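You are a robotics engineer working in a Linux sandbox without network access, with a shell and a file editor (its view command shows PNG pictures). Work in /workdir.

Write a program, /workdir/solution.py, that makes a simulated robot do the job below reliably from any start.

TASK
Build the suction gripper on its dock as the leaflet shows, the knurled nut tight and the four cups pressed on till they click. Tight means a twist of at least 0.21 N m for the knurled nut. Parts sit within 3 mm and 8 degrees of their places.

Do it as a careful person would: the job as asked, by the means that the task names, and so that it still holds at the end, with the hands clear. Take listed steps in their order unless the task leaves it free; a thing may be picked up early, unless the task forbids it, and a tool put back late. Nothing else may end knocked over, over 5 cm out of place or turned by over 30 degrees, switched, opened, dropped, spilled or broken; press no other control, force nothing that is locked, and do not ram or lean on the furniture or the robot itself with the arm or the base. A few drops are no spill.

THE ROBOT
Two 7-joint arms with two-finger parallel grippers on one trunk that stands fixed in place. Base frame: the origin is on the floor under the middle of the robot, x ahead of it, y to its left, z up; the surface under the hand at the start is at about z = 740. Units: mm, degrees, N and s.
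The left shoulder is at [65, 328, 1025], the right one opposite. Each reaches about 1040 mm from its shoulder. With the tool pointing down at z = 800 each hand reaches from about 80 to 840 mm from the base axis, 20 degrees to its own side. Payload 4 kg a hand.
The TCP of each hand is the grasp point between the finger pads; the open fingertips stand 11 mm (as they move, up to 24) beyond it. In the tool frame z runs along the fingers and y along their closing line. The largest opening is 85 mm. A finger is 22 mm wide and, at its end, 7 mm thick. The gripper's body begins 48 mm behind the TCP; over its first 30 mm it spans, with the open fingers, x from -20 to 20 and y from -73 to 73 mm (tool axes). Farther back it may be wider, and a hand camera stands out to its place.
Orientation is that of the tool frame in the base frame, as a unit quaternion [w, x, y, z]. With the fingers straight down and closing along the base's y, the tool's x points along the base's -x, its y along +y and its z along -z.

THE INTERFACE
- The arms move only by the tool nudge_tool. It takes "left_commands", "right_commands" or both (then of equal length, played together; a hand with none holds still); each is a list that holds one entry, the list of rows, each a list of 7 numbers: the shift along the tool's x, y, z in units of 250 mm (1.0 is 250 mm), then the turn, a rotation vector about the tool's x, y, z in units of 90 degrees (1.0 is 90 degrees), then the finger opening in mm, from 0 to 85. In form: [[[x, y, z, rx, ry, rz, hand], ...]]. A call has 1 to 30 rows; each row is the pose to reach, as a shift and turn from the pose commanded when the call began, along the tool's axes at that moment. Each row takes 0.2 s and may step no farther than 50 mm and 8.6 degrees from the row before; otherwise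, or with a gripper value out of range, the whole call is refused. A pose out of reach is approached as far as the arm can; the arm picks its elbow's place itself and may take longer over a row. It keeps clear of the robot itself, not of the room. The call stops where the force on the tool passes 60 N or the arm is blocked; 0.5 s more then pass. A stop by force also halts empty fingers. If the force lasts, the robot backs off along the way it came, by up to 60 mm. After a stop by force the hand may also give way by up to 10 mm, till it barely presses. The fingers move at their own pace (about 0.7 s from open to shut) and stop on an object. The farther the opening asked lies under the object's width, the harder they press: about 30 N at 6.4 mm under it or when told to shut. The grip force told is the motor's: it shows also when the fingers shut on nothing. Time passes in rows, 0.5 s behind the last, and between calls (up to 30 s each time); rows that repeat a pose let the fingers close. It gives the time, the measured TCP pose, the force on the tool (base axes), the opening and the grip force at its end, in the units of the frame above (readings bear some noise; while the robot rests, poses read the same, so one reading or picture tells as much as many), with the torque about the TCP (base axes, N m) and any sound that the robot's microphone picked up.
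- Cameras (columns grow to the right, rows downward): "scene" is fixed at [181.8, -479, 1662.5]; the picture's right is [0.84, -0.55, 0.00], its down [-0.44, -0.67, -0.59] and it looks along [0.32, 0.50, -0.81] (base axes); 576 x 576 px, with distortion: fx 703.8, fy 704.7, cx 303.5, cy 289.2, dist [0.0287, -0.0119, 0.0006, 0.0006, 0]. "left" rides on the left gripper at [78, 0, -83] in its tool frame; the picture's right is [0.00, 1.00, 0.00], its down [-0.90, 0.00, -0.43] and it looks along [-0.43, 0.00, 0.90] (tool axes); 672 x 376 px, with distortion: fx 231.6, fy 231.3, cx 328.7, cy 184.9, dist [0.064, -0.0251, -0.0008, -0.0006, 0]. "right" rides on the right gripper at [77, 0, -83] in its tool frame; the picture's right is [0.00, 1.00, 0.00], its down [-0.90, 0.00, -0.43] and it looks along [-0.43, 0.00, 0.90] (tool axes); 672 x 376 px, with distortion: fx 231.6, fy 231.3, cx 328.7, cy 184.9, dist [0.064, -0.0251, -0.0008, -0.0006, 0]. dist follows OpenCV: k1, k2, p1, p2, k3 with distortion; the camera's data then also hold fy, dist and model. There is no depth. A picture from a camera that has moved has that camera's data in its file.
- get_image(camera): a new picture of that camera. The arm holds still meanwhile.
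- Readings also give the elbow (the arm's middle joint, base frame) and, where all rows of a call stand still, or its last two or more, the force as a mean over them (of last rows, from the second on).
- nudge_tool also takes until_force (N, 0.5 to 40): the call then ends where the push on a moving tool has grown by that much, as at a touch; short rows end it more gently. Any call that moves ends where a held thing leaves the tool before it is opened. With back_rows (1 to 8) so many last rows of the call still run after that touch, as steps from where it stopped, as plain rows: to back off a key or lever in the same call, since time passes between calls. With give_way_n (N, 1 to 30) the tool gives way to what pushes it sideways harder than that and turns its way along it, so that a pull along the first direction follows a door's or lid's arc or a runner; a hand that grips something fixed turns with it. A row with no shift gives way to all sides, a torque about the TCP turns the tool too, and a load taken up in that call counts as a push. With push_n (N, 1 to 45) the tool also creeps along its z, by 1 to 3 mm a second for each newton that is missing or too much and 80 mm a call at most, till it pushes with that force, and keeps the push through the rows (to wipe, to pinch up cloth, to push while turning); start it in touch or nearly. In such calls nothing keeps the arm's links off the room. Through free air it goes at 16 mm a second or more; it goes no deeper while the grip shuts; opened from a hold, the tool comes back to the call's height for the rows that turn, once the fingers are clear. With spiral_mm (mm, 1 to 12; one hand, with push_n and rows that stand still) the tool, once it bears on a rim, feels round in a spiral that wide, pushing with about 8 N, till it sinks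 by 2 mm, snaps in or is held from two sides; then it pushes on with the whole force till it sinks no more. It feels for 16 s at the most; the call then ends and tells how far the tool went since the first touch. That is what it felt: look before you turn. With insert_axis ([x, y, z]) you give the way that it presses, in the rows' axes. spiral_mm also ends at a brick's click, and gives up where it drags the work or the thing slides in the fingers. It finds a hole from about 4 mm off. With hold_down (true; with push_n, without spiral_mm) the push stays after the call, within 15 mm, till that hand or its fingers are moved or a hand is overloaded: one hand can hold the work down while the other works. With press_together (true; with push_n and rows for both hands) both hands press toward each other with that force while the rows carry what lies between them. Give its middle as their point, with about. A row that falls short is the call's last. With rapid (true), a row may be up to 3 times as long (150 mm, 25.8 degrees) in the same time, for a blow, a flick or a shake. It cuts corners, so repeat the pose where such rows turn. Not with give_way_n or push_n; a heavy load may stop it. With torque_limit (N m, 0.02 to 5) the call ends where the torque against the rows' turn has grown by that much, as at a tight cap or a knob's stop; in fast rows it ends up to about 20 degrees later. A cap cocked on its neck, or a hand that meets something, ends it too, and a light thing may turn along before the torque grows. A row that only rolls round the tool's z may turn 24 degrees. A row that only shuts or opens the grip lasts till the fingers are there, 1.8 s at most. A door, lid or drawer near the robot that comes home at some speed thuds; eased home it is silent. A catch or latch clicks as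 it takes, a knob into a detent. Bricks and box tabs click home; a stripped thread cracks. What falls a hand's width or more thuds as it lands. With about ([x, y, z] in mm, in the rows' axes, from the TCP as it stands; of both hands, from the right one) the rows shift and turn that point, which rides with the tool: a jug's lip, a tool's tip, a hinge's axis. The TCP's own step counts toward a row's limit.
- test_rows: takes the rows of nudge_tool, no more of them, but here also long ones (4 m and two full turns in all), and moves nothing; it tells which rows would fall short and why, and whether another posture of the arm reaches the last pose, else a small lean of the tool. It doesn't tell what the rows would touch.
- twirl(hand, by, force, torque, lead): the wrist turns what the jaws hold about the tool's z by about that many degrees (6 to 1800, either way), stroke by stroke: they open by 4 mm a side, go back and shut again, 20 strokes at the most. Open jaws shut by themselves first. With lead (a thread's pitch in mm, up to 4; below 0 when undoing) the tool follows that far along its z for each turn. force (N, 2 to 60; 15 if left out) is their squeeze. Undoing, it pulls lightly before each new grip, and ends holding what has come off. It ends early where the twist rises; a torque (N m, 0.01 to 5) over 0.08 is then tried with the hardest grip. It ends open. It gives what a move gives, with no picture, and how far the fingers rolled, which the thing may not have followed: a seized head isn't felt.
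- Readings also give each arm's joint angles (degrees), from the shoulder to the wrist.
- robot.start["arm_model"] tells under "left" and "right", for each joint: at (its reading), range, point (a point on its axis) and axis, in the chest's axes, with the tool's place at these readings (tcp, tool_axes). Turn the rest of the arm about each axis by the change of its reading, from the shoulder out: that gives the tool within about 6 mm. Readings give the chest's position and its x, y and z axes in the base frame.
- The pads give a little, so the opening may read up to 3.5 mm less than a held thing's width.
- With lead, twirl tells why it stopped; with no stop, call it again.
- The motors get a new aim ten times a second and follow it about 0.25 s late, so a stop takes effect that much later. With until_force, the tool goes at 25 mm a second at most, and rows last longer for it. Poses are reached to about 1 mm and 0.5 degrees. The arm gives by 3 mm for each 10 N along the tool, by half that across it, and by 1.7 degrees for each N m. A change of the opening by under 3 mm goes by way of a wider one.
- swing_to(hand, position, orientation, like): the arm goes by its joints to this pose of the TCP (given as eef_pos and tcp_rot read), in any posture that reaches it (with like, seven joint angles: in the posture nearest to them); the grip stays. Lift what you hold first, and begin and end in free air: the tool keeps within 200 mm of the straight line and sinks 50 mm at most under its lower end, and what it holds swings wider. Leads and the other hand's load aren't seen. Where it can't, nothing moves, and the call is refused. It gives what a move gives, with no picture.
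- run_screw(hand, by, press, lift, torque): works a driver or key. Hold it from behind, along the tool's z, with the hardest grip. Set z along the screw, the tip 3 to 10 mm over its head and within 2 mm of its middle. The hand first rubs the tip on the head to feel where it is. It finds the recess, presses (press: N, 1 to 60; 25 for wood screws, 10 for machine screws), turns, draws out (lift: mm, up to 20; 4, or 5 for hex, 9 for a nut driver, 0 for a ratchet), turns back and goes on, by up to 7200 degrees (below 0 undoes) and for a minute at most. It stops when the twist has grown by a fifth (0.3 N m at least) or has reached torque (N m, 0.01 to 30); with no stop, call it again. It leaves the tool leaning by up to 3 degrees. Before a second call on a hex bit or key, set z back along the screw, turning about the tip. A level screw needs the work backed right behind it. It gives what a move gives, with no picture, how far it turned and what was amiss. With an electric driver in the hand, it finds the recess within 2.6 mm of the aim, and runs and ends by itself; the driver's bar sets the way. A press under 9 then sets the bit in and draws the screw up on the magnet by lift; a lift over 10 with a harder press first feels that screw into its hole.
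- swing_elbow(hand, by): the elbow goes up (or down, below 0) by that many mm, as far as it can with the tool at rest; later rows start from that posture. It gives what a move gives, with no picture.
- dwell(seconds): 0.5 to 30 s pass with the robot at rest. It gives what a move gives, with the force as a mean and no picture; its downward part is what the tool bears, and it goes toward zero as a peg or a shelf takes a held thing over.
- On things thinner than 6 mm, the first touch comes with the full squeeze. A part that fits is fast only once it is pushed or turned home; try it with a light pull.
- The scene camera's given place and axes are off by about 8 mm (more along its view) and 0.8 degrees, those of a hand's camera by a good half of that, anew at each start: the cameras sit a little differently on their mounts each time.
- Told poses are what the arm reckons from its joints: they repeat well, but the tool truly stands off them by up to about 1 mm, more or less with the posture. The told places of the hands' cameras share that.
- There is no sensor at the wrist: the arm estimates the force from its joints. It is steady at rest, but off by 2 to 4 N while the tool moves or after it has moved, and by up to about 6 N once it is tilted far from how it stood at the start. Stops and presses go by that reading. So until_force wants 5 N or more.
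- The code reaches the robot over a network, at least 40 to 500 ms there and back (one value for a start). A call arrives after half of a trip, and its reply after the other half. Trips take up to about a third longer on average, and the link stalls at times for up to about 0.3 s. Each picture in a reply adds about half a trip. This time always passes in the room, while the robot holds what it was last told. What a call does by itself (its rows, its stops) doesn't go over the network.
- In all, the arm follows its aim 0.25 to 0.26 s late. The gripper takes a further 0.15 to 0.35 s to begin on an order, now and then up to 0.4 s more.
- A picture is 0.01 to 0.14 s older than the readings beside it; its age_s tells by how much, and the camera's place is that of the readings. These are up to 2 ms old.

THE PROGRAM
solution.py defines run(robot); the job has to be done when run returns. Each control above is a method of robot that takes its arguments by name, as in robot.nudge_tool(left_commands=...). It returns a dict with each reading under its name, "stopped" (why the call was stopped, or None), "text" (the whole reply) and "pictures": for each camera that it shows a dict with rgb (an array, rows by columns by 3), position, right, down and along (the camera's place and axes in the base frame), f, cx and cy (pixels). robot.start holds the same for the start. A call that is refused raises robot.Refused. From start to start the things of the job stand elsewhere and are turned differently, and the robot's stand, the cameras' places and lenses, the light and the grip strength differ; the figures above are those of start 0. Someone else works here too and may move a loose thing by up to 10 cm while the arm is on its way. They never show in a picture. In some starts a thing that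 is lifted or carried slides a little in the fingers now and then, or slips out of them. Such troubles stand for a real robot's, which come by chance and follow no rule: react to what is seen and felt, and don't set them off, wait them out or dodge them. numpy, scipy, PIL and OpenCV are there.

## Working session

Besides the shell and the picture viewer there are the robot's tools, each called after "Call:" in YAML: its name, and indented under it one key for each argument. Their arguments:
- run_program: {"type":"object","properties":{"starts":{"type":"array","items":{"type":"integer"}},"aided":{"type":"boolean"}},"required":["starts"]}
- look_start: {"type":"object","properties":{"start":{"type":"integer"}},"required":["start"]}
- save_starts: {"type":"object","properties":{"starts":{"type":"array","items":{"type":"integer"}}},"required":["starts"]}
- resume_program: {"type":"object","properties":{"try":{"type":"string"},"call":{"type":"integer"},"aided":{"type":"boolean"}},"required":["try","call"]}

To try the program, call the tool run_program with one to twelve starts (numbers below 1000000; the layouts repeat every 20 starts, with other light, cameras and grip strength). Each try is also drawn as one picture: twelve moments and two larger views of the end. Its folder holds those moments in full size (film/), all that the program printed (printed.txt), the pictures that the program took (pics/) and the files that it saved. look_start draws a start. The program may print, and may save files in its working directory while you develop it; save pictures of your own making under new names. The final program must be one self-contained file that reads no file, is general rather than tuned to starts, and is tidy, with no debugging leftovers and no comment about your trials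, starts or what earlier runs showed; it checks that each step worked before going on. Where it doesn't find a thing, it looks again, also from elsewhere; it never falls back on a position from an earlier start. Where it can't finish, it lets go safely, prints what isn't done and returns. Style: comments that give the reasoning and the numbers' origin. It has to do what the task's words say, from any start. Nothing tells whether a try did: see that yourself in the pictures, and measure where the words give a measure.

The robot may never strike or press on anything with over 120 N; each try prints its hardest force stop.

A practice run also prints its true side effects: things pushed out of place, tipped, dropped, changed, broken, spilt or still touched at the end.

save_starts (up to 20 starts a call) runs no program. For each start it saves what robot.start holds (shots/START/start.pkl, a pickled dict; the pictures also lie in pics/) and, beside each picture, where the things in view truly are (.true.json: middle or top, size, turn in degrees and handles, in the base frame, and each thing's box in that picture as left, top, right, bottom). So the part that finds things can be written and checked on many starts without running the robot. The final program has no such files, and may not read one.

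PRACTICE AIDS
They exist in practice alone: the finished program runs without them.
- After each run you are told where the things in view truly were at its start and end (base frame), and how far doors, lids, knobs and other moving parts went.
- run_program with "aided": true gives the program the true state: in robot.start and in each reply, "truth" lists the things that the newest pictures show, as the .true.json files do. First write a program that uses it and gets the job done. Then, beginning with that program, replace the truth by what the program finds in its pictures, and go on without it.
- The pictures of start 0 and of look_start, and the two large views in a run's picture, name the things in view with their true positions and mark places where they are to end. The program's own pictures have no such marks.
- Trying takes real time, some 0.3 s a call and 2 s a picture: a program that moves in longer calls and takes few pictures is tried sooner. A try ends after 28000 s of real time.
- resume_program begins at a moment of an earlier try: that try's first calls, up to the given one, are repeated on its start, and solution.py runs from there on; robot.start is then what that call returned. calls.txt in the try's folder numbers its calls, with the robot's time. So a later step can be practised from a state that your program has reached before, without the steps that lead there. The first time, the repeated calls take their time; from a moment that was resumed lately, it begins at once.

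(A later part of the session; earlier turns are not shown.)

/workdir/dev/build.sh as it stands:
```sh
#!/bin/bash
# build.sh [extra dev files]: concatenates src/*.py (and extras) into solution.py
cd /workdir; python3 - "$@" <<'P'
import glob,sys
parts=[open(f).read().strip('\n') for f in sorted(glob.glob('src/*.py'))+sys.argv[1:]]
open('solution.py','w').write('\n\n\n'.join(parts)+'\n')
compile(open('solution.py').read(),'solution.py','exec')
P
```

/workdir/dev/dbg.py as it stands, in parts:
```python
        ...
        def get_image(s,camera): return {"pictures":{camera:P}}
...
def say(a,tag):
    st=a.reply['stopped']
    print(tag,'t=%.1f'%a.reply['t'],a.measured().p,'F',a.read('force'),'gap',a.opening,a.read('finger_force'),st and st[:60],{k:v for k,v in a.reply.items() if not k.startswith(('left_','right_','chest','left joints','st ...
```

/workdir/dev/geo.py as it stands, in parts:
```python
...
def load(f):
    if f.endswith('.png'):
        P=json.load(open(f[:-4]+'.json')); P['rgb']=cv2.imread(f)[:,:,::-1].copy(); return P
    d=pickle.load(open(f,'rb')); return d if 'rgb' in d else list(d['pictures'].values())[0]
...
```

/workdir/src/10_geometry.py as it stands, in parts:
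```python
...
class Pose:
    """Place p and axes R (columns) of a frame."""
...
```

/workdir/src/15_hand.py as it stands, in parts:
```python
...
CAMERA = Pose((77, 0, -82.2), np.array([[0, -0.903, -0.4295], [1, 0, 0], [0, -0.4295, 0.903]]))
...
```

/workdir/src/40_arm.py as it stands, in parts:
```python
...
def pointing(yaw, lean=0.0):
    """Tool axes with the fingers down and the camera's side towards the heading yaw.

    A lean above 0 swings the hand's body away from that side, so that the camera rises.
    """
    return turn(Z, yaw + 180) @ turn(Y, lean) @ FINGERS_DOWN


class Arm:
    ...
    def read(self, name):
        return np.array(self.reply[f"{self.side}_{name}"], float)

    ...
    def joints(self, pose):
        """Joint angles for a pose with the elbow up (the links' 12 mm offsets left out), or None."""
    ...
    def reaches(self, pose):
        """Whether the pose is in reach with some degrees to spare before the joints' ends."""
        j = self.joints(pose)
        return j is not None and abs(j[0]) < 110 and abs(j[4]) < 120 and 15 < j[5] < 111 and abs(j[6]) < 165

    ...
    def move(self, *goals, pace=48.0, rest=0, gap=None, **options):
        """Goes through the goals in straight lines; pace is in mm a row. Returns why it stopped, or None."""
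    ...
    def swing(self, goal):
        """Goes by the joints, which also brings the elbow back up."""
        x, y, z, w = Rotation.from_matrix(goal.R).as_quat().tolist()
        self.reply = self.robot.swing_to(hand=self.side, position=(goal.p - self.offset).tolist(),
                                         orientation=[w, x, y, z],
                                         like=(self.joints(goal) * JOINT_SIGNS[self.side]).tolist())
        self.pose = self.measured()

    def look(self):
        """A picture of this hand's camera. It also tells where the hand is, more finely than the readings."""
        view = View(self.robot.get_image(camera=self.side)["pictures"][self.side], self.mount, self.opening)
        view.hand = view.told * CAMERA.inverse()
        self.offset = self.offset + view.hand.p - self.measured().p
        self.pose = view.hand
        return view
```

View /workdir/start0/pics/000_scene.png

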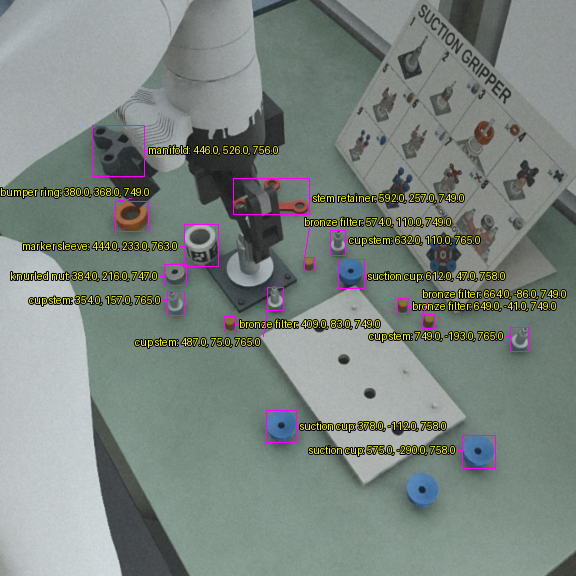

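```bash
cd /workdir && python3 - <<'E'
import json,glob,pickle,numpy as np,cv2
for s in range(20):
    d=pickle.load(open(f'shots/{s}/start.pkl','rb'))
    print(s, np.round(d['left_eef_pos']), np.round(d['right_eef_pos']), np.round(d['chest position']), np.round(d['pictures']['scene']['position']), np.round(d['pictures']['scene']['along'],2), round(d['pictures']['scene']['f']), round(d['pictures']['left']['f']))
print(d.keys())
print(open(glob.glob('shots/4/pics/*scene*.true.json')[0]).read()[:1500])
E
cat dev/dims.py | head -60; ls runs/008_start0
```

```text
0 [ 351.  298. 1162.] [ 371.  -62. 1152.] [  -0.   -0. 1025.] [ 182. -479. 1662.] [ 0.32  0.5  -0.81] 704 232
1 [ 444.  122. 1092.] [ 364. -281. 1194.] [  -0.    0. 1025.] [ -82. -745. 1284.] [ 0.72  0.58 -0.39] 702 232
2 [ 371.   63. 1150.] [ 372. -270. 1175.] [   0.    0. 1025.] [ 328.  800. 1510.] [ 0.09 -0.74 -0.67] 579 232
3 [ 414.  200. 1087.] [ 421. -184. 1114.] [   0.   -0. 1025.] [ 126. -694. 1458.] [ 0.44  0.67 -0.6 ] 633 232
4 [ 416.  196. 1108.] [ 412. -204. 1118.] [   0.   -0. 1025.] [ 122.  789. 1472.] [ 0.38 -0.68 -0.62] 690 232
5 [ 429.  164. 1110.] [ 429. -166. 1115.] [   0.    0. 1025.] [ 251. -932. 1755.] [ 0.23  0.68 -0.69] 801 232
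6 [ 389.  245. 1184.] [ 454.  -76. 1106.] [  -0.    0. 1025.] [  -4. 1144. 1760.] [ 0.37 -0.65 -0.66] 801 232
7 [ 394.  237. 1123.] [ 446. -113. 1112.] [   0.   -0. 1025.] [ 136. -681. 1457.] [ 0.46  0.61 -0.65] 772 232
8 [ 396.  232. 1101.] [ 363.  -98. 1174.] [   0.   -0. 1025.] [ 105. -565. 1633.] [ 0.41  0.49 -0.77] 658 232
9 [ 411.  206. 1164.] [ 346. -147. 1164.] [   0.    0. 1025.] [ 178. -625. 1487.] [ 0.33  0.7  -0.64] 634 232
10 [ 343.  153. 1168.] [ 348. -143. 1164.] [  -0.    0. 1025.] [ 392. -697. 1538.] [ 0.26  0.68 -0.69] 602 232
11 [ 445.  115. 1097.] [ 446. -311. 1114.] [   0.   -0. 1025.] [ 222. -830. 1554.] [ 0.31  0.65 -0.69] 630 232
12 [ 377.  264. 1169.] [ 372.  -55. 1140.] [  -0.   -0. 1025.] [  27. -885. 1730.] [ 0.36  0.72 -0.6 ] 734 232
13 [ 430.  161. 1093.] [ 402. -223. 1166.] [  -0.    0. 1025.] [ 249. -817. 1494.] [ 0.24  0.73 -0.64] 613 232
14 [ 356.  122. 1184.] [ 444. -314. 1085.] [  -0.   -0. 1025.] [  34. 1044. 1703.] [ 0.32 -0.71 -0.63] 801 232
15 [ 438.  322. 1109.] [ 443. -123. 1087.] [   0.   -0. 1025.] [ 330. -628. 1511.] [ 0.29  0.7  -0.66] 624 232
16 [ 411.  206. 1148.] [ 423. -179. 1143.] [  -0.    0. 1025.] [ 200.  870. 1579.] [ 0.26 -0.67 -0.69] 695 232
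17 [ 370.   71. 1146.] [ 476. -400. 1112.] [   0.    0. 1025.] [ 214.  947. 1909.] [ 0.2  -0.59 -0.78] 801 232
18 [ 424.  177. 1111.] [ 433. -154. 1143.] [  -0.   -0. 1025.] [ 128. -908. 1865.] [ 0.24  0.63 -0.74] 801 232
19 [ 423.  181. 1089.] [ 424. -179. 1145.] [   0.   -0. 1025.] [ 233. -768. 1447.] [ 0.26  0.73 -0.63] 576 232
dict_keys(['stopped', 'text', 't', 'left_eef_pos', 'left_tcp_rot', 'left_force', 'left_moment', 'left_finger_gap', 'left_finger_force', 'left_joint angles', 'left_elbow', 'right_eef_pos', 'right_tcp_rot', 'right_force', 'right_moment', 'right_finger_gap', 'right_finger_force', 'right_joint angles', 'right_elbow', 'chest position', 'chest axes', 'pictures', 'arm_model'])
{"time_s": 0.0, "things": [{"name": "marker sleeve", "centre": [663.0, -53.0, 763.0], "size": [50.0, 50.0, 46.0], "yaw": -26.0, "tilt": 0, "foot_top_z": [740.0, 786.0], "box": [257, 240, 287, 278]}, {"name": "bumper ring", "centre": [545.0, 252.0, 749.0], "size": [54.0, 54.0, 19.0], "yaw": -151.0, "tilt": 0, "foot_top_z": [740.0, 759.0], "box": [211, 385, 250, 422]}, {"name": "manifold", "centre": [551.0, 395.0, 756.0], "size": [135.0, 135.0, 32.0], "yaw": 95.0, "tilt": 0, "foot_top_z": [740.0, 772.0], "box": [112, 425, 212, 526]}, {"name": "stem retainer", "centre": [745.0, 215.0, 749.0], "size": [133.0, 133.0, 18.0], "yaw": 82.0, "tilt": 0, "foot_top_z": [740.0, 758.0], "box": [100, 319, 171, 370]}, {"name": "bronze filter", "centre": [713.0, -206.0, 749.0], "size": [16.0, 16.0, 18.0], "yaw": 48.0, "tilt": 0, "foot_top_z": [740.0, 758.0], "box": [288, 212, 296, 224]}, {"name": "cup stem", "centre": [469.0, -443.0, 765.0], "size": [24.0, 24.0, 50.0], "yaw": 88.0, "tilt": 0, "foot_top_z": [740.0, 790.0], "box": [448, 175, 461, 200]}, {"name": "bronze filter", "centre": [439.0, -85.0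, 749.0], "size": [16.0, 16.0, 18.0], "yaw": 62.0, "tilt": 0, "foot_top_z": [740.0, 758.0], "box": [393, 288, 403, 301]}, {"name": "cup stem", "centre": [665.0, 76.0, 765.0], "size": [24.0, 24.0, 50.0], "yaw": 165.0, "tilt": 0, "foot_top_z": [740.0, 790.0], "box": [223, 285, 238, 314]}, {"name": "bronze filter", "centre": [634.0, 28.0, 749.0], "size": [16.0, 16.0, 18.0], "yaw": 35.0, "tilt": 0, "fo
exec(open('/workdir/dev/tools.py').read())
def escore(views,solid,pose,sig=0.7):
    s=n=0
    for v in views:
        p,uv,nr=drawn_edges(v,solid,pose)
        if len(p)<5: continue
        off,cl=nearest_edges(v,uv,nr,2); w=1/norm(v.eye-pose.p)
        s+=w*np.sum(cl*np.exp(-0.5*(off/sig)**2)); n+=w*len(p)
    return s/n
def tune(views,mk,d,pose,steps=(0.8,0.4,0.2),fixed=()):
    d=dict(d)
    for st in steps:
        sol=mk(**d); pl=lambda x,pose=pose:Pose(pose.p+x[:3],turn(Z,x[3])@pose.R)
        x,s=fit_edges(views,sol,pl,[3,3,1,3]); pose=pl(x); best=escore(views,sol,pose)
        for k in d:
            if k in fixed: continue
            for sg in (1,-1):
                moved=False
                for _ in range(4):
                    e=dict(d); e[k]=round(e[k]+sg*st,2); sc=escore(views,mk(**e),pose)
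                    if sc>best: best,d,moved=sc,e,True
                    else: break
                if moved: break
    print(d,pose.p,round(pose.yaw,2),round(best,3)); return mk(**d),pose
def joint(views,objs,m0=np.zeros(6),reaches=(4,3,2,1.5,1,1),intr=False,search=0,verbose=True):
    """objs: list of [solid,pose]; common dz"""
    n=len(objs); x=np.r_[m0,np.zeros(4),np.zeros(3*n)]
    spread=np.r_[5,5,5,1,1,1,3,(np.array([.02,3,3]) if intr else np.full(3,1e-5)),np.tile([10,10,5],n)]
    base=[(v.focal.copy(),v.centre.copy()) for v in views]
    def setv(x):
        for v,(f,c) in zip(views,base): v.camera=v.told*mountof(x); v.focal=f*(1+x[7]); v.centre=c+x[8:10]
    pl=lambda x,k:Pose(objs[k][1].p+[x[10+3*k],x[11+3*k],x[6]],turn(Z,x[12+3*k])@objs[k][1].R)
    for it,reach in enumerate(((search,) if search else ())+tuple(reaches)):
        setv(x); marks=[]
        for v in views:
            for k,(sol,_) in enumerate(objs):
                c=v.camera.local(pl(x,k)(sol.middle))
                if c[2]<30 or not v.holds(v.pixels(c),-60): continue
                p,uv,nr=drawn_edges(v,sol,pl(x,k))
                if len(p)<10: continue
                if search and it==0: off,cl=nr@best_shift(v,uv,nr,reach),np.ones(len(p))
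                else: off,cl=nearest_edges(v,uv,nr,reach)
                marks.append((v,k,p,uv+off[:,None]*nr,nr,cl))
        cl=np.concatenate([m[5] for m in marks])
        def mis(x):
            setv(x); P=[pl(x,k) for k in range(n)]
            return np.concatenate([np.sum((v.project(P[k](p))-g)*nr,1) for v,k,p,g,nr,_ in marks])
        m=mis(x); J=np.stack([mis(x+s)-m for s in np.diag(spread/100)],1)*100/spread
        for _ in range(6):
            m=mis(x); w=cl/(1+(m/(0.35*reach))**2)
            x=x-np.linalg.solve((J.T*w)@J+np.diag(1/spread**2),(J.T*w)@m+x/spread**2)
    m=mis(x)
    if verbose: print('mount',x[:6],'dz',x[6].round(2),'intr',x[7:10]*[100,1,1],'sup',np.mean(cl*(abs(m)<.8)).round(3),'med',np.median(abs(m[cl>.6])).round(3))
    return x,[pl(x,k) for k in range(n)]
AB={'marker sleeve':'sleeve','bumper ring':'ring','manifold':'manifold','stem retainer':'retainer','bronze filter':'filter','cup stem':'stem','knurled nut':'nut','suction cup':'cup'}
calls.txt
film
film.png
pics
printed.txt
solution.py
v001.pkl
v002.pkl
v003.pkl
v004.pkl
v005.pkl
v006.pkl
v007.pkl
v008.pkl
v009.pkl
v010.pkl
v011.pkl
v012.pkl
v013.pkl
v014.pkl
```

```bash
cd /workdir && cat > dev/s1.py <<'E'
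def overhead(x,y,z=1120,yaw=0):
    R=pointing(yaw,25.4); return Pose(np.array([x,y,z])-R@CAMERA.p,R)
def run(robot):
    A={s:Arm(robot,s) for s in('left','right')}
    for s,k in(('left',1),('right',-1)):
        A[s].swing(overhead(400,k*420)); say(A[s],'swing')
    for s,k in(('left',1),('right',-1)):
        a=A[s]; a.reply=A['right'].reply if s=='left' else A['left'].reply
        a.look()
        for x,y in((620,380),(620,130),(400,130)):
            print(a.move(overhead(x,k*y),rest=2)); a.look(); say(a,'v')
        a.move(overhead(400,k*420))
    import json
    r=robot.get_image(camera='scene')
    json.dump(r.get('truth'),open('truth.json','w'))
E
cat > /tmp/c.py <<'E'
exec(open('/workdir/dev/tools.py').read())
exec(open('/workdir/dev/s1.py').read())
class R: start=pickle.load(open('/workdir/shots/0/start.pkl','rb'))
a=Arm(R,'left'); print(a.shoulder, R.start['arm_model']['left'])
for x,y in((400,420),(620,380),(620,130),(400,130)):
    p=overhead(x,y); print(p.p,(p*CAMERA).axis,a.joints(p),a.reaches(p))
E
python3 /tmp/c.py; dev/build.sh dev/dbg.py dev/s1.py
```

```text
[  59.9  329.8 1024.7] {'at': [116.79, -35.26, 58.9, 89.28, 31.15, 107.87, 127.17], 'range': [[-175.0, 175.0], [-126.0, 126.0], [-175.0, 175.0], [2.0, 145.0], [-175.0, 175.0], [-117.0, 117.0], [-175.0, 175.0]], 'point': [[60.0, 330.0, -128.4], [64.8, 327.6, 0.0], [125.2, 433.1, 171.8], [175.0, 539.0, 346.7], [290.4, 379.0, 414.2], [351.5, 298.8, 446.8], [351.1, 298.2, 279.4]], 'axis': [[0.0, 0.0, -1.0], [0.8927, -0.4507, 0.0], [0.2602, 0.5153, 0.8166], [0.7763, 0.3913, -0.4943], [0.5775, -0.7559, 0.3084], [0.7952, 0.6064, -0.0026], [-0.0011, -0.003, -1.0]], 'slides': [False, False, False, False, False, False, False], 'tcp': [351.0, 297.8, 137.4], 'tool_axes': [[-1.0, -0.0028, 0.0011], [-0.0028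, 1.0, -0.003], [-0.0011, -0.003, -1.0]]}
[ 365.7   420.   1012.72] [-0.  0. -1.] [ 27.52 -11.48   0.   128.93 -17.56  41.07  38.63] True
[ 585.7   380.   1012.72] [-0.  0. -1.] [  7.28  15.68   0.   100.29  -4.96  38.91  10.45] True
[ 585.7   130.   1012.72] [-0.  0. -1.] [-26.94  21.24   0.    92.14  16.01  44.81 -36.17] True
[ 365.7   130.   1012.72] [-0.  0. -1.] [-49.1   -1.38   0.   120.54  26.44  46.73 -65.02] True
```

Call:
run_program:
  starts: [0,1,2,3,4,5,6,7,8,9]
  aided: true

```text
start 0: the program ran to its end; ended at 37 s after 19 calls; force stops 0; side effects: none; picture: runs/009_start0/film.png
truly, at the start (base frame, mm): marker sleeve middle [444.0, 233.0, 763.0], turned 104.0 degrees; bumper ring middle [380.0, 368.0, 749.0], turned 128.0 degrees; manifold middle [446.0, 526.0, 756.0], turned -58.0 degrees; stem retainer middle [592.0, 257.0, 749.0], turned -36.0 degrees; bronze filter middle [574.0, 110.0, 749.0], turned 14.0 degrees; cup stem middle [354.0, 157.0, 765.0], turned 39.0 degrees; bronze filter middle [409.0, 83.0, 749.0], turned -122.0 degrees; cup stem middle [749.0, -193.0, 765.0], turned -125.0 degrees; bronze filter middle [649.0, -41.0, 749.0], turned -30.0 degrees; cup stem middle [632.0, 110.0, 765.0], turned -88.0 degrees; bronze filter middle [664.0, -86.0, 749.0], turned 41.0 degrees; cup stem middle [487.0, 75.0, 765.0], turned 48.0 degrees; knurled nut middle [384.0, 216.0, 747.0], turned -97.0 degrees; suction cup middle [612.0, 47.0, 758.0], turned 142.0 degrees; suction cup middle [378.0, -112.0, 758.0], turned 147.0 degrees; suction cup middle [575.0, -290.0, 758.0], turned -114.0 degrees
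truly, at the end (base frame, mm): marker sleeve middle [444.0, 233.0, 763.0], turned 104.0 degrees; bumper ring middle [380.0, 368.0, 749.0], turned 128.0 degrees; manifold middle [446.0, 526.0, 756.0], turned -58.0 degrees; stem retainer middle [592.0, 257.0, 749.0], turned -36.0 degrees; bronze filter middle [574.0, 110.0, 749.0], turned 14.0 degrees; cup stem middle [354.0, 157.0, 765.0], turned 39.0 degrees; bronze filter middle [409.0, 83.0, 749.0], turned -122.0 degrees; cup stem middle [749.0, -193.0, 765.0], turned -125.0 degrees; bronze filter middle [649.0, -41.0, 749.0], turned -30.0 degrees; cup stem middle [632.0, 110.0, 765.0], turned -88.0 degrees; bronze filter middle [664.0, -86.0, 749.0], turned 41.0 degrees; cup stem middle [487.0, 75.0, 765.0], turned 48.0 degrees; knurled nut middle [384.0, 216.0, 747.0], turned -97.0 degrees; suction cup middle [612.0, 47.0, 758.0], turned 142.0 degrees; suction cup middle [378.0, -112.0, 758.0], turned 147.0 degrees; suction cup middle [575.0, -290.0, 758.0], turned -114.0 degrees
swing t=7.2 [ 365.3  420.6 1012.9] F [ 0.  -1.8  2.6] gap 85.1 0.0 None 
swing t=13.1 [ 365.4 -420.3 1012.7] F [-0.2 -1.4  0.1] gap 85.1 0.1 None 
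None
v t=16.0 [ 585.92  380.16 1013.12] F [-1.8 -2.2  2.2] gap 85.1 0.1 None 
None
v t=19.1 [ 586.45  130.14 1011.48] F [-0.7 -0.5  1.6] gap 85.1 0.1 None 
None
v t=22.1 [ 366.21  129.3  1012.69] F [0.  0.  1.7] gap 85.1 0.2 None 
None
v t=27.9 [ 585.63 -379.89 1012.71] F [-0.2 -0.9 -0.6] gap 85.1 0.1 None {"right joints allow a turn about the tool's z of": [230.0, -220.0]}
None
v t=31.0 [ 584.44 -130.22 1012.51] F [ 0.  -0.7  0. ] gap 85.1 0.1 None {"right joints allow a turn about the tool's z of": [200.0, -240.0]}
None
v t=34.0 [ 365.52 -130.99 1012.79] F [-0.7 -1.3 -0.5] gap 85.1 0.1 None {"right joints allow a turn about the tool's z of": [110.0, -240.0]}

start 1: the program ran to its end; ended at 38 s after 19 calls; force stops 0; side effects: none; picture: runs/009_start1/film.png
truly, at the start (base frame, mm): marker sleeve middle [452.0, -37.0, 763.0], turned 19.0 degrees; bumper ring middle [513.0, 180.0, 749.0], turned -94.0 degrees; manifold middle [599.0, 400.0, 756.0], turned -42.0 degrees; stem retainer middle [726.0, 181.0, 749.0], turned -41.0 degrees; bronze filter middle [653.0, -44.0, 749.0], turned -152.0 degrees; cup stem middle [743.0, -461.0, 765.0], turned -55.0 degrees; bronze filter middle [658.0, -317.0, 763.0], turned 41.0 degrees; cup stem middle [739.0, -70.0, 765.0], turned 2.0 degrees; bronze filter middle [738.0, -407.0, 749.0], turned 151.0 degrees; cup stem middle [758.0, -310.0, 765.0], turned 62.0 degrees; bronze filter middle [618.0, -87.0, 759.0], turned 36.0 degrees; cup stem middle [356.0, -163.0, 765.0], turned -156.0 degrees; knurled nut middle [499.0, 44.0, 747.0], turned -115.0 degrees; suction cup middle [730.0, 15.0, 758.0], turned 74.0 degrees; suction cup middle [649.0, -132.0, 758.0], turned -94.0 degrees;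 suction cup middle [782.0, -234.0, 758.0], turned -67.0 degrees
truly, at the end (base frame, mm): marker sleeve middle [452.0, -37.0, 763.0], turned 19.0 degrees; bumper ring middle [513.0, 180.0, 749.0], turned -94.0 degrees; manifold middle [599.0, 400.0, 756.0], turned -42.0 degrees; stem retainer middle [726.0, 181.0, 749.0], turned -41.0 degrees; bronze filter middle [653.0, -44.0, 749.0], turned -152.0 degrees; cup stem middle [743.0, -461.0, 765.0], turned -55.0 degrees; bronze filter middle [658.0, -317.0, 763.0], turned 41.0 degrees; cup stem middle [739.0, -70.0, 765.0], turned 2.0 degrees; bronze filter middle [738.0, -407.0, 749.0], turned 151.0 degrees; cup stem middle [758.0, -310.0, 765.0], turned 62.0 degrees; bronze filter middle [618.0, -87.0, 759.0], turned 36.0 degrees; cup stem middle [356.0, -163.0, 765.0], turned -156.0 degrees; knurled nut middle [499.0, 44.0, 747.0], turned -115.0 degrees; suction cup middle [730.0, 15.0, 758.0], turned 74.0 degrees; suction cup middle [649.0, -132.0, 758.0], turned -94.0 degrees; suction cup middle [782.0, -234.0, 758.0], turned -67.0 degrees
swing t=6.1 [ 366.2  420.1 1013.2] F [ 1.  -1.4 -0.3] gap 85.2 0.0 None 
swing t=13.2 [ 366.  -419.9 1012.2] F [-2.  -0.1  0.3] gap 85.2 0.0 None 
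None
v t=16.1 [ 584.81  380.12 1012.86] F [-2.4 -2.6 -1.4] gap 85.2 0.1 None 
None
v t=19.2 [ 585.61  129.8  1012.46] F [ 1.3  0.  -0.3] gap 85.2 0.0 None 
None
v t=22.2 [ 366.31  130.78 1013.78] F [ 1.  -1.2 -0.3] gap 85.2 0.1 None 
None
v t=28.1 [ 585.18 -380.4  1012.79] F [-0.4  0.2 -0.4] gap 85.2 0.1 None {"right joints allow a turn about the tool's z of": [230.0, -220.0]}
None
v t=31.2 [ 586.44 -129.87 1011.49] F [ 0.2 -0.8  1.6] gap 85.2 0.1 None {"right joints allow a turn about the tool's z of": [200.0, -240.0]}
None
v t=34.1 [ 365.41 -130.29 1012.89] F [0.3 0.1 1. ] gap 85.2 0.0 None {"right joints allow a turn about the tool's z of": [110.0, -240.0]}

start 2: the program ran to its end; ended at 36 s after 19 calls; force stops 0; side effects: none; picture: runs/009_start2/film.png
truly, at the start (base frame, mm): marker sleeve middle [433.0, 136.0, 763.0], turned -98.0 degrees; bumper ring middle [344.0, 34.0, 749.0], turned -99.0 degrees; manifold middle [610.0, 390.0, 756.0], turned 87.0 degrees; stem retainer middle [575.0, 150.0, 749.0], turned -47.0 degrees; bronze filter middle [577.0, -231.0, 763.0], turned 6.0 degrees; cup stem middle [590.0, -96.0, 765.0], turned -100.0 degrees; bronze filter middle [649.0, -385.0, 749.0], turned 15.0 degrees; cup stem middle [333.0, -152.0, 765.0], turned 49.0 degrees; bronze filter middle [555.0, -490.0, 749.0], turned -160.0 degrees; cup stem middle [658.0, -239.0, 765.0], turned 90.0 degrees; bronze filter middle [677.0, -183.0, 749.0], turned -158.0 degrees; cup stem middle [390.0, -277.0, 765.0], turned 13.0 degrees; knurled nut middle [355.0, -50.0, 747.0], turned 149.0 degrees; suction cup middle [377.0, -367.0, 758.0], turned 101.0 degrees; suction cup middle [605.0, 8.0, 758.0], turned 86.0 degrees;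 suction cup middle [495.0, -420.0, 772.0], turned 56.0 degrees
truly, at the end (base frame, mm): marker sleeve middle [433.0, 136.0, 763.0], turned -98.0 degrees; bumper ring middle [344.0, 34.0, 749.0], turned -99.0 degrees; manifold middle [610.0, 390.0, 756.0], turned 87.0 degrees; stem retainer middle [575.0, 150.0, 749.0], turned -47.0 degrees; bronze filter middle [577.0, -231.0, 763.0], turned 6.0 degrees; cup stem middle [590.0, -96.0, 765.0], turned -100.0 degrees; bronze filter middle [649.0, -385.0, 749.0], turned 15.0 degrees; cup stem middle [333.0, -152.0, 765.0], turned 49.0 degrees; bronze filter middle [555.0, -490.0, 749.0], turned -160.0 degrees; cup stem middle [658.0, -239.0, 765.0], turned 90.0 degrees; bronze filter middle [677.0, -183.0, 749.0], turned -158.0 degrees; cup stem middle [390.0, -277.0, 765.0], turned 13.0 degrees; knurled nut middle [355.0, -50.0, 747.0], turned 149.0 degrees; suction cup middle [377.0, -367.0, 758.0], turned 101.0 degrees; suction cup middle [605.0, 8.0, 758.0], turned 86.0 degrees; suction cup middle [495.0, -420.0, 772.0], turned 56.0 degrees
swing t=5.9 [ 365.3  420.  1012.4] F [-1.6  0.5 -0.5] gap 85.2 0.0 None 
swing t=13.1 [ 366.2 -420.4 1012.6] F [-0.9 -0.3 -1.4] gap 85.2 0.1 None 
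None
v t=15.9 [ 586.5   380.77 1013.67] F [-3.4 -0.1 -0.2] gap 85.2 0.2 None 
None
v t=18.9 [ 585.65  130.08 1013.18] F [-0.8 -2.4  1.1] gap 85.2 0.1 None 
None
v t=21.6 [ 366.02  129.87 1013.08] F [-1.7  1.7 -0.2] gap 85.2 0.1 None 
None
v t=27.2 [ 584.86 -379.34 1013.74] F [ 0.4 -1.  -0.9] gap 85.2 0.0 None {"right joints allow a turn about the tool's z of": [240.0, -220.0]}
None
v t=30.1 [ 584.59 -130.23 1013.03] F [-1.5 -0.4 -1.1] gap 85.2 0.2 None {"right joints allow a turn about the tool's z of": [200.0, -240.0]}
None
v t=32.9 [ 365.93 -130.28 1012.89] F [ 1.1  1.7 -1.4] gap 85.2 0.2 None {"right joints allow a turn about the tool's z of": [110.0, -240.0]}

start 3: the program ran to its end; ended at 37 s after 19 calls; force stops 0; side effects: none; picture: runs/009_start3/film.png
truly, at the start (base frame, mm): marker sleeve middle [655.0, 161.0, 763.0], turned -149.0 degrees; bumper ring middle [347.0, 26.0, 749.0], turned 56.0 degrees; manifold middle [425.0, 460.0, 756.0], turned -61.0 degrees; stem retainer middle [637.0, 307.0, 749.0], turned -54.0 degrees; bronze filter middle [617.0, -307.0, 749.0], turned 98.0 degrees; cup stem middle [686.0, 76.0, 765.0], turned 42.0 degrees; bronze filter middle [386.0, -198.0, 749.0], turned -70.0 degrees; cup stem middle [710.0, -304.0, 765.0], turned 23.0 degrees; bronze filter middle [581.0, -145.0, 763.0], turned 162.0 degrees; cup stem middle [417.0, -342.0, 765.0], turned 80.0 degrees; bronze filter middle [390.0, -89.0, 749.0], turned 172.0 degrees; cup stem middle [599.0, 54.0, 765.0], turned -115.0 degrees; knurled nut middle [377.0, 172.0, 747.0], turned 95.0 degrees; suction cup middle [567.0, -353.0, 758.0], turned 163.0 degrees; suction cup middle [670.0, -123.0, 758.0], turned 116.0 degrees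; suction cup middle [400.0, -275.0, 758.0], turned -8.0 degrees
truly, at the end (base frame, mm): marker sleeve middle [655.0, 161.0, 763.0], turned -149.0 degrees; bumper ring middle [347.0, 26.0, 749.0], turned 56.0 degrees; manifold middle [425.0, 460.0, 756.0], turned -61.0 degrees; stem retainer middle [637.0, 307.0, 749.0], turned -54.0 degrees; bronze filter middle [617.0, -307.0, 749.0], turned 98.0 degrees; cup stem middle [686.0, 76.0, 765.0], turned 42.0 degrees; bronze filter middle [386.0, -198.0, 749.0], turned -70.0 degrees; cup stem middle [710.0, -304.0, 765.0], turned 23.0 degrees; bronze filter middle [581.0, -145.0, 763.0], turned 162.0 degrees; cup stem middle [417.0, -342.0, 765.0], turned 80.0 degrees; bronze filter middle [390.0, -89.0, 749.0], turned 172.0 degrees; cup stem middle [599.0, 54.0, 765.0], turned -115.0 degrees; knurled nut middle [377.0, 172.0, 747.0], turned 95.0 degrees; suction cup middle [567.0, -353.0, 758.0], turned 163.0 degrees; suction cup middle [670.0, -123.0, 758.0], turned 116.0 degrees; suction cup middle [400.0, -275.0, 758.0], turned -8.0 degrees
swing t=5.6 [ 365.5  420.2 1012.8] F [ 0.  -2.  -1.4] gap 85.2 0.0 None 
swing t=11.9 [ 365.8 -420.  1012.8] F [0.9 1.4 0.1] gap 85.2 0.0 None 
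None
v t=15.0 [ 586.16  379.75 1014.11] F [ 1.2 -2.2 -0.6] gap 85.2 0.0 None 
None
v t=18.2 [ 586.45  130.04 1013.81] F [ 0.5 -0.2 -1.9] gap 85.2 0.0 None 
None
v t=21.3 [ 365.62  130.   1011.72] F [ 1.8 -1.9 -0.7] gap 85.2 0.0 None 
None
v t=27.5 [ 585.36 -380.62 1013.44] F [ 0.   0.6 -0.8] gap 85.2 0.0 None {"right joints allow a turn about the tool's z of": [230.0, -220.0]}
None
v t=30.7 [ 585.4 -129.3 1012.3] F [1.2 0.5 0.1] gap 85.2 0.0 None {"right joints allow a turn about the tool's z of": [200.0, -240.0]}
None
v t=33.8 [ 365.92 -130.1  1012.09] F [1.  0.9 0.2] gap 85.2 0.0 None {"right joints allow a turn about the tool's z of": [110.0, -240.0]}

start 4: the program ran to its end; ended at 33 s after 19 calls; force stops 0; side effects: none; picture: runs/009_start4/film.png
truly, at the start (base frame, mm): marker sleeve middle [663.0, -53.0, 763.0], turned -26.0 degrees; bumper ring middle [545.0, 252.0, 749.0], turned -151.0 degrees; manifold middle [551.0, 395.0, 756.0], turned 95.0 degrees; stem retainer middle [745.0, 215.0, 749.0], turned 82.0 degrees; bronze filter middle [713.0, -206.0, 749.0], turned 48.0 degrees; cup stem middle [469.0, -443.0, 765.0], turned 88.0 degrees; bronze filter middle [439.0, -85.0, 749.0], turned 62.0 degrees; cup stem middle [665.0, 76.0, 765.0], turned 165.0 degrees; bronze filter middle [634.0, 28.0, 749.0], turned 35.0 degrees; cup stem middle [313.0, -55.0, 765.0], turned 145.0 degrees; bronze filter middle [687.0, -333.0, 749.0], turned 79.0 degrees; cup stem middle [722.0, -380.0, 750.0], turned -67.0 degrees; knurled nut middle [774.0, 9.0, 747.0], turned -170.0 degrees; suction cup middle [431.0, 90.0, 758.0], turned -178.0 degrees; suction cup middle [409.0, 10.0, 758.0], turned -66.0 degrees; suction cup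 middle [617.0, -219.0, 772.0], turned 154.0 degrees
truly, at the end (base frame, mm): marker sleeve middle [663.0, -53.0, 763.0], turned -26.0 degrees; bumper ring middle [545.0, 252.0, 749.0], turned -151.0 degrees; manifold middle [551.0, 395.0, 756.0], turned 95.0 degrees; stem retainer middle [745.0, 215.0, 749.0], turned 82.0 degrees; bronze filter middle [713.0, -206.0, 749.0], turned 48.0 degrees; cup stem middle [469.0, -443.0, 765.0], turned 88.0 degrees; bronze filter middle [439.0, -85.0, 749.0], turned 62.0 degrees; cup stem middle [665.0, 76.0, 765.0], turned 165.0 degrees; bronze filter middle [634.0, 28.0, 749.0], turned 35.0 degrees; cup stem middle [313.0, -55.0, 765.0], turned 145.0 degrees; bronze filter middle [687.0, -333.0, 749.0], turned 79.0 degrees; cup stem middle [722.0, -380.0, 750.0], turned -67.0 degrees; knurled nut middle [774.0, 9.0, 747.0], turned -170.0 degrees; suction cup middle [431.0, 90.0, 758.0], turned -178.0 degrees; suction cup middle [409.0, 10.0, 758.0], turned -66.0 degrees; suction cup middle [617.0, -219.0, 772.0], turned 154.0 degrees
swing t=6.6 [ 366.   420.3 1012.4] F [ 0.4 -0.5  0.7] gap 85.2 0.0 None 
swing t=12.9 [ 365.6 -420.2 1012.7] F [-0.3  0.  -0.9] gap 85.2 0.1 None 
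None
v t=15.3 [ 585.18  379.26 1011.96] F [-0.1  0.2 -0.6] gap 85.2 0.2 None 
None
v t=18.0 [ 585.61  130.07 1012.93] F [0.5 0.1 0.7] gap 85.2 0.1 None 
None
v t=20.5 [ 365.82  130.47 1012.85] F [ 0.  -0.5  0.8] gap 85.2 0.1 None 
None
v t=25.4 [ 585.77 -380.43 1012.4 ] F [ 0.2  0.4 -0.3] gap 85.2 0.2 None {"right joints allow a turn about the tool's z of": [230.0, -220.0]}
None
v t=28.1 [ 586.02 -129.69 1012.89] F [ 0.   0.4 -0.9] gap 85.2 0.0 None {"right joints allow a turn about the tool's z of": [200.0, -240.0]}
None
v t=30.5 [ 365.93 -129.66 1013.08] F [ 0.   0.5 -0.8] gap 85.2 0.1 None {"right joints allow a turn about the tool's z of": [110.0, -240.0]}

start 5: the program ran to its end; ended at 38 s after 19 calls; force stops 0; side effects: none; picture: runs/009_start5/film.png
truly, at the start (base frame, mm): marker sleeve middle [621.0, 51.0, 763.0], turned -112.0 degrees; bumper ring middle [710.0, 100.0, 749.0], turned 153.0 degrees; manifold middle [416.0, 124.0, 756.0], turned -151.0 degrees; stem retainer middle [601.0, 437.0, 749.0], turned -172.0 degrees; bronze filter middle [705.0, 17.0, 749.0], turned -133.0 degrees; cup stem middle [370.0, -106.0, 765.0], turned 103.0 degrees; bronze filter middle [432.0, -51.0, 749.0], turned 13.0 degrees; cup stem middle [486.0, -44.0, 751.0], turned 178.0 degrees; bronze filter middle [675.0, -70.0, 749.0], turned -115.0 degrees; cup stem middle [704.0, -151.0, 765.0], turned -175.0 degrees; bronze filter middle [718.0, -326.0, 749.0], turned -159.0 degrees; cup stem middle [416.0, -231.0, 765.0], turned 79.0 degrees; knurled nut middle [658.0, 190.0, 747.0], turned -65.0 degrees; suction cup middle [730.0, -37.0, 758.0], turned 104.0 degrees; suction cup middle [597.0, -248.0, 772.0], turned -74.0 degrees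; suction cup middle [552.0, -371.0, 758.0], turned 146.0 degrees
truly, at the end (base frame, mm): marker sleeve middle [621.0, 51.0, 763.0], turned -112.0 degrees; bumper ring middle [710.0, 100.0, 749.0], turned 153.0 degrees; manifold middle [416.0, 124.0, 756.0], turned -151.0 degrees; stem retainer middle [601.0, 437.0, 749.0], turned -172.0 degrees; bronze filter middle [705.0, 17.0, 749.0], turned -133.0 degrees; cup stem middle [370.0, -106.0, 765.0], turned 103.0 degrees; bronze filter middle [432.0, -51.0, 749.0], turned 13.0 degrees; cup stem middle [486.0, -44.0, 751.0], turned 178.0 degrees; bronze filter middle [675.0, -70.0, 749.0], turned -115.0 degrees; cup stem middle [704.0, -151.0, 765.0], turned -175.0 degrees; bronze filter middle [718.0, -326.0, 749.0], turned -159.0 degrees; cup stem middle [416.0, -231.0, 765.0], turned 79.0 degrees; knurled nut middle [658.0, 190.0, 747.0], turned -65.0 degrees; suction cup middle [730.0, -37.0, 758.0], turned 104.0 degrees; suction cup middle [597.0, -248.0, 772.0], turned -74.0 degrees; suction cup middle [552.0, -371.0, 758.0], turned 146.0 degrees
swing t=6.4 [ 365.8  419.6 1012.9] F [-0.5 -1.1 -2.4] gap 85.2 0.1 None 
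swing t=12.8 [ 365.6 -420.1 1012.8] F [ 0.4  1.8 -0.7] gap 85.2 0.0 None 
None
v t=15.8 [ 585.44  381.29 1011.18] F [-1.4 -1.8 -0.7] gap 85.2 0.0 None 
None
v t=19.0 [ 586.61  129.99 1012.12] F [-1.4  0.  -2.1] gap 85.2 0.1 None 
None
v t=22.0 [ 366.31  130.07 1013.22] F [ 0.4 -1.2 -2. ] gap 85.2 0.1 None 
None
v t=28.2 [ 585.86 -380.44 1013.08] F [-1.   0.8 -1.5] gap 85.2 0.0 None {"right joints allow a turn about the tool's z of": [230.0, -220.0]}
None
v t=31.4 [ 585.02 -129.72 1012.35] F [-0.5  0.8 -0.6] gap 85.2 0.1 None {"right joints allow a turn about the tool's z of": [200.0, -240.0]}
None
v t=34.4 [ 366.06 -130.27 1012.87] F [0.2 1.  0. ] gap 85.2 0.1 None {"right joints allow a turn about the tool's z of": [110.0, -240.0]}

start 6: the program ran to its end; ended at 35 s after 19 calls; force stops 0; side effects: none; picture: runs/009_start6/film.png
truly, at the start (base frame, mm): marker sleeve middle [627.0, 139.0, 763.0], turned 152.0 degrees; bumper ring middle [524.0, 232.0, 749.0], turned 46.0 degrees; manifold middle [567.0, 577.0, 756.0], turned -119.0 degrees; stem retainer middle [527.0, 377.0, 749.0], turned -78.0 degrees; bronze filter middle [620.0, -62.0, 763.0], turned 32.0 degrees; cup stem middle [392.0, 19.0, 765.0], turned -25.0 degrees; bronze filter middle [415.0, 136.0, 749.0], turned -41.0 degrees; cup stem middle [425.0, 117.0, 750.0], turned -119.0 degrees; bronze filter middle [527.0, -97.0, 763.0], turned -153.0 degrees; cup stem middle [372.0, -132.0, 765.0], turned -24.0 degrees; bronze filter middle [689.0, -76.0, 749.0], turned 152.0 degrees; cup stem middle [679.0, -187.0, 765.0], turned -82.0 degrees; knurled nut middle [638.0, 220.0, 747.0], turned -147.0 degrees; suction cup middle [542.0, -286.0, 758.0], turned -72.0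 degrees; suction cup middle [537.0, 46.0, 758.0], turned -176.0 degrees; suction cup middle [444.0, -256.0, 758.0], turned 35.0 degrees
truly, at the end (base frame, mm): marker sleeve middle [627.0, 139.0, 763.0], turned 152.0 degrees; bumper ring middle [524.0, 232.0, 749.0], turned 46.0 degrees; manifold middle [567.0, 577.0, 756.0], turned -119.0 degrees; stem retainer middle [527.0, 377.0, 749.0], turned -78.0 degrees; bronze filter middle [620.0, -62.0, 763.0], turned 32.0 degrees; cup stem middle [392.0, 19.0, 765.0], turned -25.0 degrees; bronze filter middle [415.0, 136.0, 749.0], turned -41.0 degrees; cup stem middle [425.0, 117.0, 750.0], turned -119.0 degrees; bronze filter middle [527.0, -97.0, 763.0], turned -153.0 degrees; cup stem middle [372.0, -132.0, 765.0], turned -24.0 degrees; bronze filter middle [689.0, -76.0, 749.0], turned 152.0 degrees; cup stem middle [679.0, -187.0, 765.0], turned -82.0 degrees; knurled nut middle [638.0, 220.0, 747.0], turned -147.0 degrees; suction cup middle [542.0, -286.0, 758.0], turned -72.0 degrees; suction cup middle [537.0, 46.0, 758.0], turned -176.0 degrees; suction cup middle [444.0, -256.0, 758.0], turned 35.0 degrees
swing t=7.1 [ 365.8  419.8 1013.1] F [ 0.1 -0.5  1.8] gap 85.1 0.1 None 
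swing t=13.1 [ 365.6 -420.1 1012.9] F [-1.8  0.5  0.6] gap 85.1 0.1 None 
None
v t=15.8 [ 585.56  381.4  1012.64] F [-1.8  0.4  1.5] gap 85.1 0.0 None 
None
v t=18.6 [ 586.12  130.24 1013.62] F [-2.6  1.3  1. ] gap 85.1 0.0 None 
None
v t=21.2 [ 365.95  130.06 1012.01] F [-0.3  0.5  0.4] gap 85.1 0.0 None 
None
v t=26.5 [ 585.48 -380.17 1011.5 ] F [-1.9 -0.7  0.7] gap 85.1 0.1 None {"right joints allow a turn about the tool's z of": [230.0, -220.0]}
None
v t=29.4 [ 586.63 -130.54 1013.05] F [-0.5  0.1  0. ] gap 85.1 0.1 None {"right joints allow a turn about the tool's z of": [200.0, -240.0]}
None
v t=32.0 [ 366.44 -130.68 1012.88] F [-1.6 -1.4  0. ] gap 85.1 0.0 None {"right joints allow a turn about the tool's z of": [110.0, -240.0]}

start 7: the program ran to its end; ended at 41 s after 19 calls; force stops 0; side effects: none; picture: runs/009_start7/film.png
truly, at the start (base frame, mm): marker sleeve middle [418.0, 147.0, 763.0], turned 98.0 degrees; bumper ring middle [758.0, 84.0, 749.0], turned 75.0 degrees; manifold middle [632.0, 476.0, 756.0], turned 112.0 degrees; stem retainer middle [694.0, 234.0, 749.0], turned -42.0 degrees; bronze filter middle [426.0, -268.0, 749.0], turned -117.0 degrees; cup stem middle [678.0, -19.0, 765.0], turned 100.0 degrees; bronze filter middle [608.0, -276.0, 763.0], turned 20.0 degrees; cup stem middle [349.0, -228.0, 765.0], turned -148.0 degrees; bronze filter middle [533.0, -285.0, 763.0], turned -147.0 degrees; cup stem middle [605.0, 28.0, 765.0], turned 121.0 degrees; bronze filter middle [560.0, -94.0, 763.0], turned 162.0 degrees; cup stem middle [575.0, -380.0, 765.0], turned -110.0 degrees; knurled nut middle [658.0, 58.0, 747.0], turned 62.0 degrees; suction cup middle [509.0, -373.0, 758.0], turned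 -18.0 degrees; suction cup middle [725.0, -304.0, 758.0], turned 131.0 degrees; suction cup middle [503.0, -42.0, 757.0], turned 91.0 degrees
truly, at the end (base frame, mm): marker sleeve middle [418.0, 147.0, 763.0], turned 98.0 degrees; bumper ring middle [758.0, 84.0, 749.0], turned 75.0 degrees; manifold middle [632.0, 476.0, 756.0], turned 112.0 degrees; stem retainer middle [694.0, 234.0, 749.0], turned -42.0 degrees; bronze filter middle [426.0, -268.0, 749.0], turned -117.0 degrees; cup stem middle [678.0, -19.0, 765.0], turned 100.0 degrees; bronze filter middle [608.0, -276.0, 763.0], turned 20.0 degrees; cup stem middle [349.0, -228.0, 765.0], turned -148.0 degrees; bronze filter middle [533.0, -285.0, 763.0], turned -147.0 degrees; cup stem middle [605.0, 28.0, 765.0], turned 121.0 degrees; bronze filter middle [560.0, -94.0, 763.0], turned 162.0 degrees; cup stem middle [575.0, -380.0, 765.0], turned -110.0 degrees; knurled nut middle [658.0, 58.0, 747.0], turned 62.0 degrees; suction cup middle [509.0, -373.0, 758.0], turned -18.0 degrees; suction cup middle [725.0, -304.0, 758.0], turned 131.0 degrees; suction cup middle [503.0, -42.0, 757.0], turned 91.0 degrees
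swing t=7.8 [ 365.5  419.8 1012.7] F [-2.9 -0.4 -1.7] gap 85.1 0.0 None 
swing t=14.1 [ 365.2 -420.3 1012.9] F [ 2.5 -0.3 -0.2] gap 85.1 0.1 None 
None
v t=17.3 [ 585.49  381.45 1013.37] F [-3.2  0.5 -2.8] gap 85.1 0.0 None 
None
v t=20.7 [ 585.36  130.03 1013.6 ] F [-1.1 -1.1 -2.3] gap 85.1 0.1 None 
None
v t=23.8 [ 366.76  130.33 1012.84] F [-1.7 -0.3 -2.2] gap 85.1 0.0 None 
None
v t=30.1 [ 585.49 -380.05 1012.06] F [ 1.   1.2 -1.4] gap 85.1 0.1 None {"right joints allow a turn about the tool's z of": [230.0, -220.0]}
None
v t=33.5 [ 586.72 -130.34 1012.35] F [-0.3  1.5  1.3] gap 85.1 0.0 None {"right joints allow a turn about the tool's z of": [200.0, -240.0]}
None
v t=36.7 [ 365.83 -129.86 1012.35] F [ 3.1  0.  -0.3] gap 85.1 0.0 None {"right joints allow a turn about the tool's z of": [110.0, -240.0]}

start 8: the program ran to its end; ended at 35 s after 19 calls; force stops 0; side effects: none; picture: runs/009_start8/film.png
truly, at the start (base frame, mm): marker sleeve middle [620.0, 66.0, 763.0], turned -1.0 degrees; bumper ring middle [470.0, 133.0, 749.0], turned -119.0 degrees; manifold middle [372.0, 388.0, 756.0], turned -86.0 degrees; stem retainer middle [660.0, 255.0, 749.0], turned -74.0 degrees; bronze filter middle [410.0, -319.0, 749.0], turned -102.0 degrees; cup stem middle [558.0, 48.0, 765.0], turned 51.0 degrees; bronze filter middle [519.0, -32.0, 749.0], turned -23.0 degrees; cup stem middle [351.0, -153.0, 765.0], turned 103.0 degrees; bronze filter middle [595.0, -351.0, 749.0], turned -58.0 degrees; cup stem middle [397.0, 63.0, 765.0], turned -161.0 degrees; bronze filter middle [415.0, -240.0, 749.0], turned -70.0 degrees; cup stem middle [345.0, -229.0, 765.0], turned 93.0 degrees; knurled nut middle [332.0, 40.0, 747.0],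 turned 93.0 degrees; suction cup middle [649.0, -138.0, 758.0], turned 72.0 degrees; suction cup middle [500.0, -141.0, 772.0], turned 95.0 degrees; suction cup middle [656.0, -281.0, 758.0], turned -113.0 degrees
truly, at the end (base frame, mm): marker sleeve middle [620.0, 66.0, 763.0], turned -1.0 degrees; bumper ring middle [470.0, 133.0, 749.0], turned -119.0 degrees; manifold middle [372.0, 388.0, 756.0], turned -86.0 degrees; stem retainer middle [660.0, 255.0, 749.0], turned -74.0 degrees; bronze filter middle [410.0, -319.0, 749.0], turned -102.0 degrees; cup stem middle [558.0, 48.0, 765.0], turned 51.0 degrees; bronze filter middle [519.0, -32.0, 749.0], turned -23.0 degrees; cup stem middle [351.0, -153.0, 765.0], turned 103.0 degrees; bronze filter middle [595.0, -351.0, 749.0], turned -58.0 degrees; cup stem middle [397.0, 63.0, 765.0], turned -161.0 degrees; bronze filter middle [415.0, -240.0, 749.0], turned -70.0 degrees; cup stem middle [345.0, -229.0, 765.0], turned 93.0 degrees; knurled nut middle [332.0, 40.0, 747.0], turned 93.0 degrees; suction cup middle [649.0, -138.0, 758.0], turned 72.0 degrees; suction cup middle [500.0, -141.0, 772.0], turned 95.0 degrees; suction cup middle [656.0, -281.0, 758.0], turned -113.0 degrees
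swing t=7.0 [ 365.9  419.6 1012.8] F [-0.4 -0.3  1.7] gap 85.3 0.1 None 
swing t=13.0 [ 365.9 -420.  1012.9] F [-1.3  0.3 -0.5] gap 85.3 0.0 None 
None
v t=15.6 [ 584.94  379.19 1012.98] F [-0.6  0.4  2. ] gap 85.3 0.0 None 
None
v t=18.4 [ 584.75  130.5  1012.14] F [0.  0.7 2.1] gap 85.3 0.1 None 
None
v t=21.0 [ 365.66  130.   1012.84] F [ 0.1 -0.3  1.6] gap 85.3 0.0 None 
None
v t=26.3 [ 585.65 -380.55 1012.91] F [-1.   1.1  0.8] gap 85.3 0.1 None {"right joints allow a turn about the tool's z of": [230.0, -220.0]}
None
v t=29.1 [ 586.71 -130.41 1012.96] F [ 0.  -0.1  1. ] gap 85.3 0.0 None {"right joints allow a turn about the tool's z of": [200.0, -240.0]}
None
v t=31.7 [ 366.36 -129.96 1013.24] F [-0.3 -1.   0.8] gap 85.3 0.1 None {"right joints allow a turn about the tool's z of": [110.0, -240.0]}

start 9: the program ran to its end; ended at 34 s after 19 calls; force stops 0; side effects: none; picture: runs/009_start9/film.png
truly, at the start (base frame, mm): marker sleeve middle [703.0, 101.0, 763.0], turned -157.0 degrees; bumper ring middle [491.0, 226.0, 749.0], turned 165.0 degrees; manifold middle [528.0, 456.0, 756.0], turned -24.0 degrees; stem retainer middle [643.0, 246.0, 749.0], turned -36.0 degrees; bronze filter middle [431.0, -38.0, 749.0], turned 134.0 degrees; cup stem middle [615.0, 87.0, 765.0], turned -172.0 degrees; bronze filter middle [535.0, -105.0, 763.0], turned 158.0 degrees; cup stem middle [594.0, -346.0, 765.0], turned -129.0 degrees; bronze filter middle [437.0, 48.0, 749.0], turned 175.0 degrees; cup stem middle [736.0, -92.0, 765.0], turned -46.0 degrees; bronze filter middle [584.0, -228.0, 763.0], turned 107.0 degrees; cup stem middle [719.0, 26.0, 765.0], turned -151.0 degrees; knurled nut middle [468.0, 318.0, 747.0],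 turned -175.0 degrees; suction cup middle [720.0, -158.0, 758.0], turned 149.0 degrees; suction cup middle [538.0, 11.0, 758.0], turned 172.0 degrees; suction cup middle [569.0, -279.0, 772.0], turned -69.0 degrees
truly, at the end (base frame, mm): marker sleeve middle [703.0, 101.0, 763.0], turned -157.0 degrees; bumper ring middle [491.0, 226.0, 749.0], turned 165.0 degrees; manifold middle [528.0, 456.0, 756.0], turned -24.0 degrees; stem retainer middle [643.0, 246.0, 749.0], turned -36.0 degrees; bronze filter middle [431.0, -38.0, 749.0], turned 134.0 degrees; cup stem middle [615.0, 87.0, 765.0], turned -172.0 degrees; bronze filter middle [535.0, -105.0, 763.0], turned 158.0 degrees; cup stem middle [594.0, -346.0, 765.0], turned -129.0 degrees; bronze filter middle [437.0, 48.0, 749.0], turned 175.0 degrees; cup stem middle [736.0, -92.0, 765.0], turned -46.0 degrees; bronze filter middle [584.0, -228.0, 763.0], turned 107.0 degrees; cup stem middle [719.0, 26.0, 765.0], turned -151.0 degrees; knurled nut middle [468.0, 318.0, 747.0], turned -175.0 degrees; suction cup middle [720.0, -158.0, 758.0], turned 149.0 degrees; suction cup middle [538.0, 11.0, 758.0], turned 172.0 degrees; suction cup middle [569.0, -279.0, 772.0], turned -69.0 degrees
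swing t=6.7 [ 365.4  420.4 1012.8] F [ 1.1 -0.9  2. ] gap 85.1 0.1 None 
swing t=12.9 [ 365.8 -420.5 1013. ] F [-1.1 -1.1  2. ] gap 85.1 0.0 None 
None
v t=15.4 [ 585.44  379.3  1011.97] F [ 1.  -0.9  1.9] gap 85.1 0.1 None 
None
v t=18.2 [ 585.73  129.87 1012.71] F [-0.1  1.5  0.4] gap 85.1 0.2 None 
None
v t=20.7 [ 366.05  130.92 1011.95] F [ 2.5 -0.2  0. ] gap 85.1 0.1 None 
None
v t=25.8 [ 585.49 -378.74 1012.66] F [-0.6 -0.9  0.5] gap 85.1 0.2 None {"right joints allow a turn about the tool's z of": [230.0, -220.0]}
None
v t=28.5 [ 584.3  -130.18 1013.56] F [-0.8 -2.2  0.1] gap 85.1 0.0 None {"right joints allow a turn about the tool's z of": [200.0, -240.0]}
None
v t=31.0 [ 366.12 -131.04 1012.26] F [-1.4 -1.2  1.4] gap 85.1 0.0 None {"right joints allow a turn about the tool's z of": [110.0, -240.0]}
```

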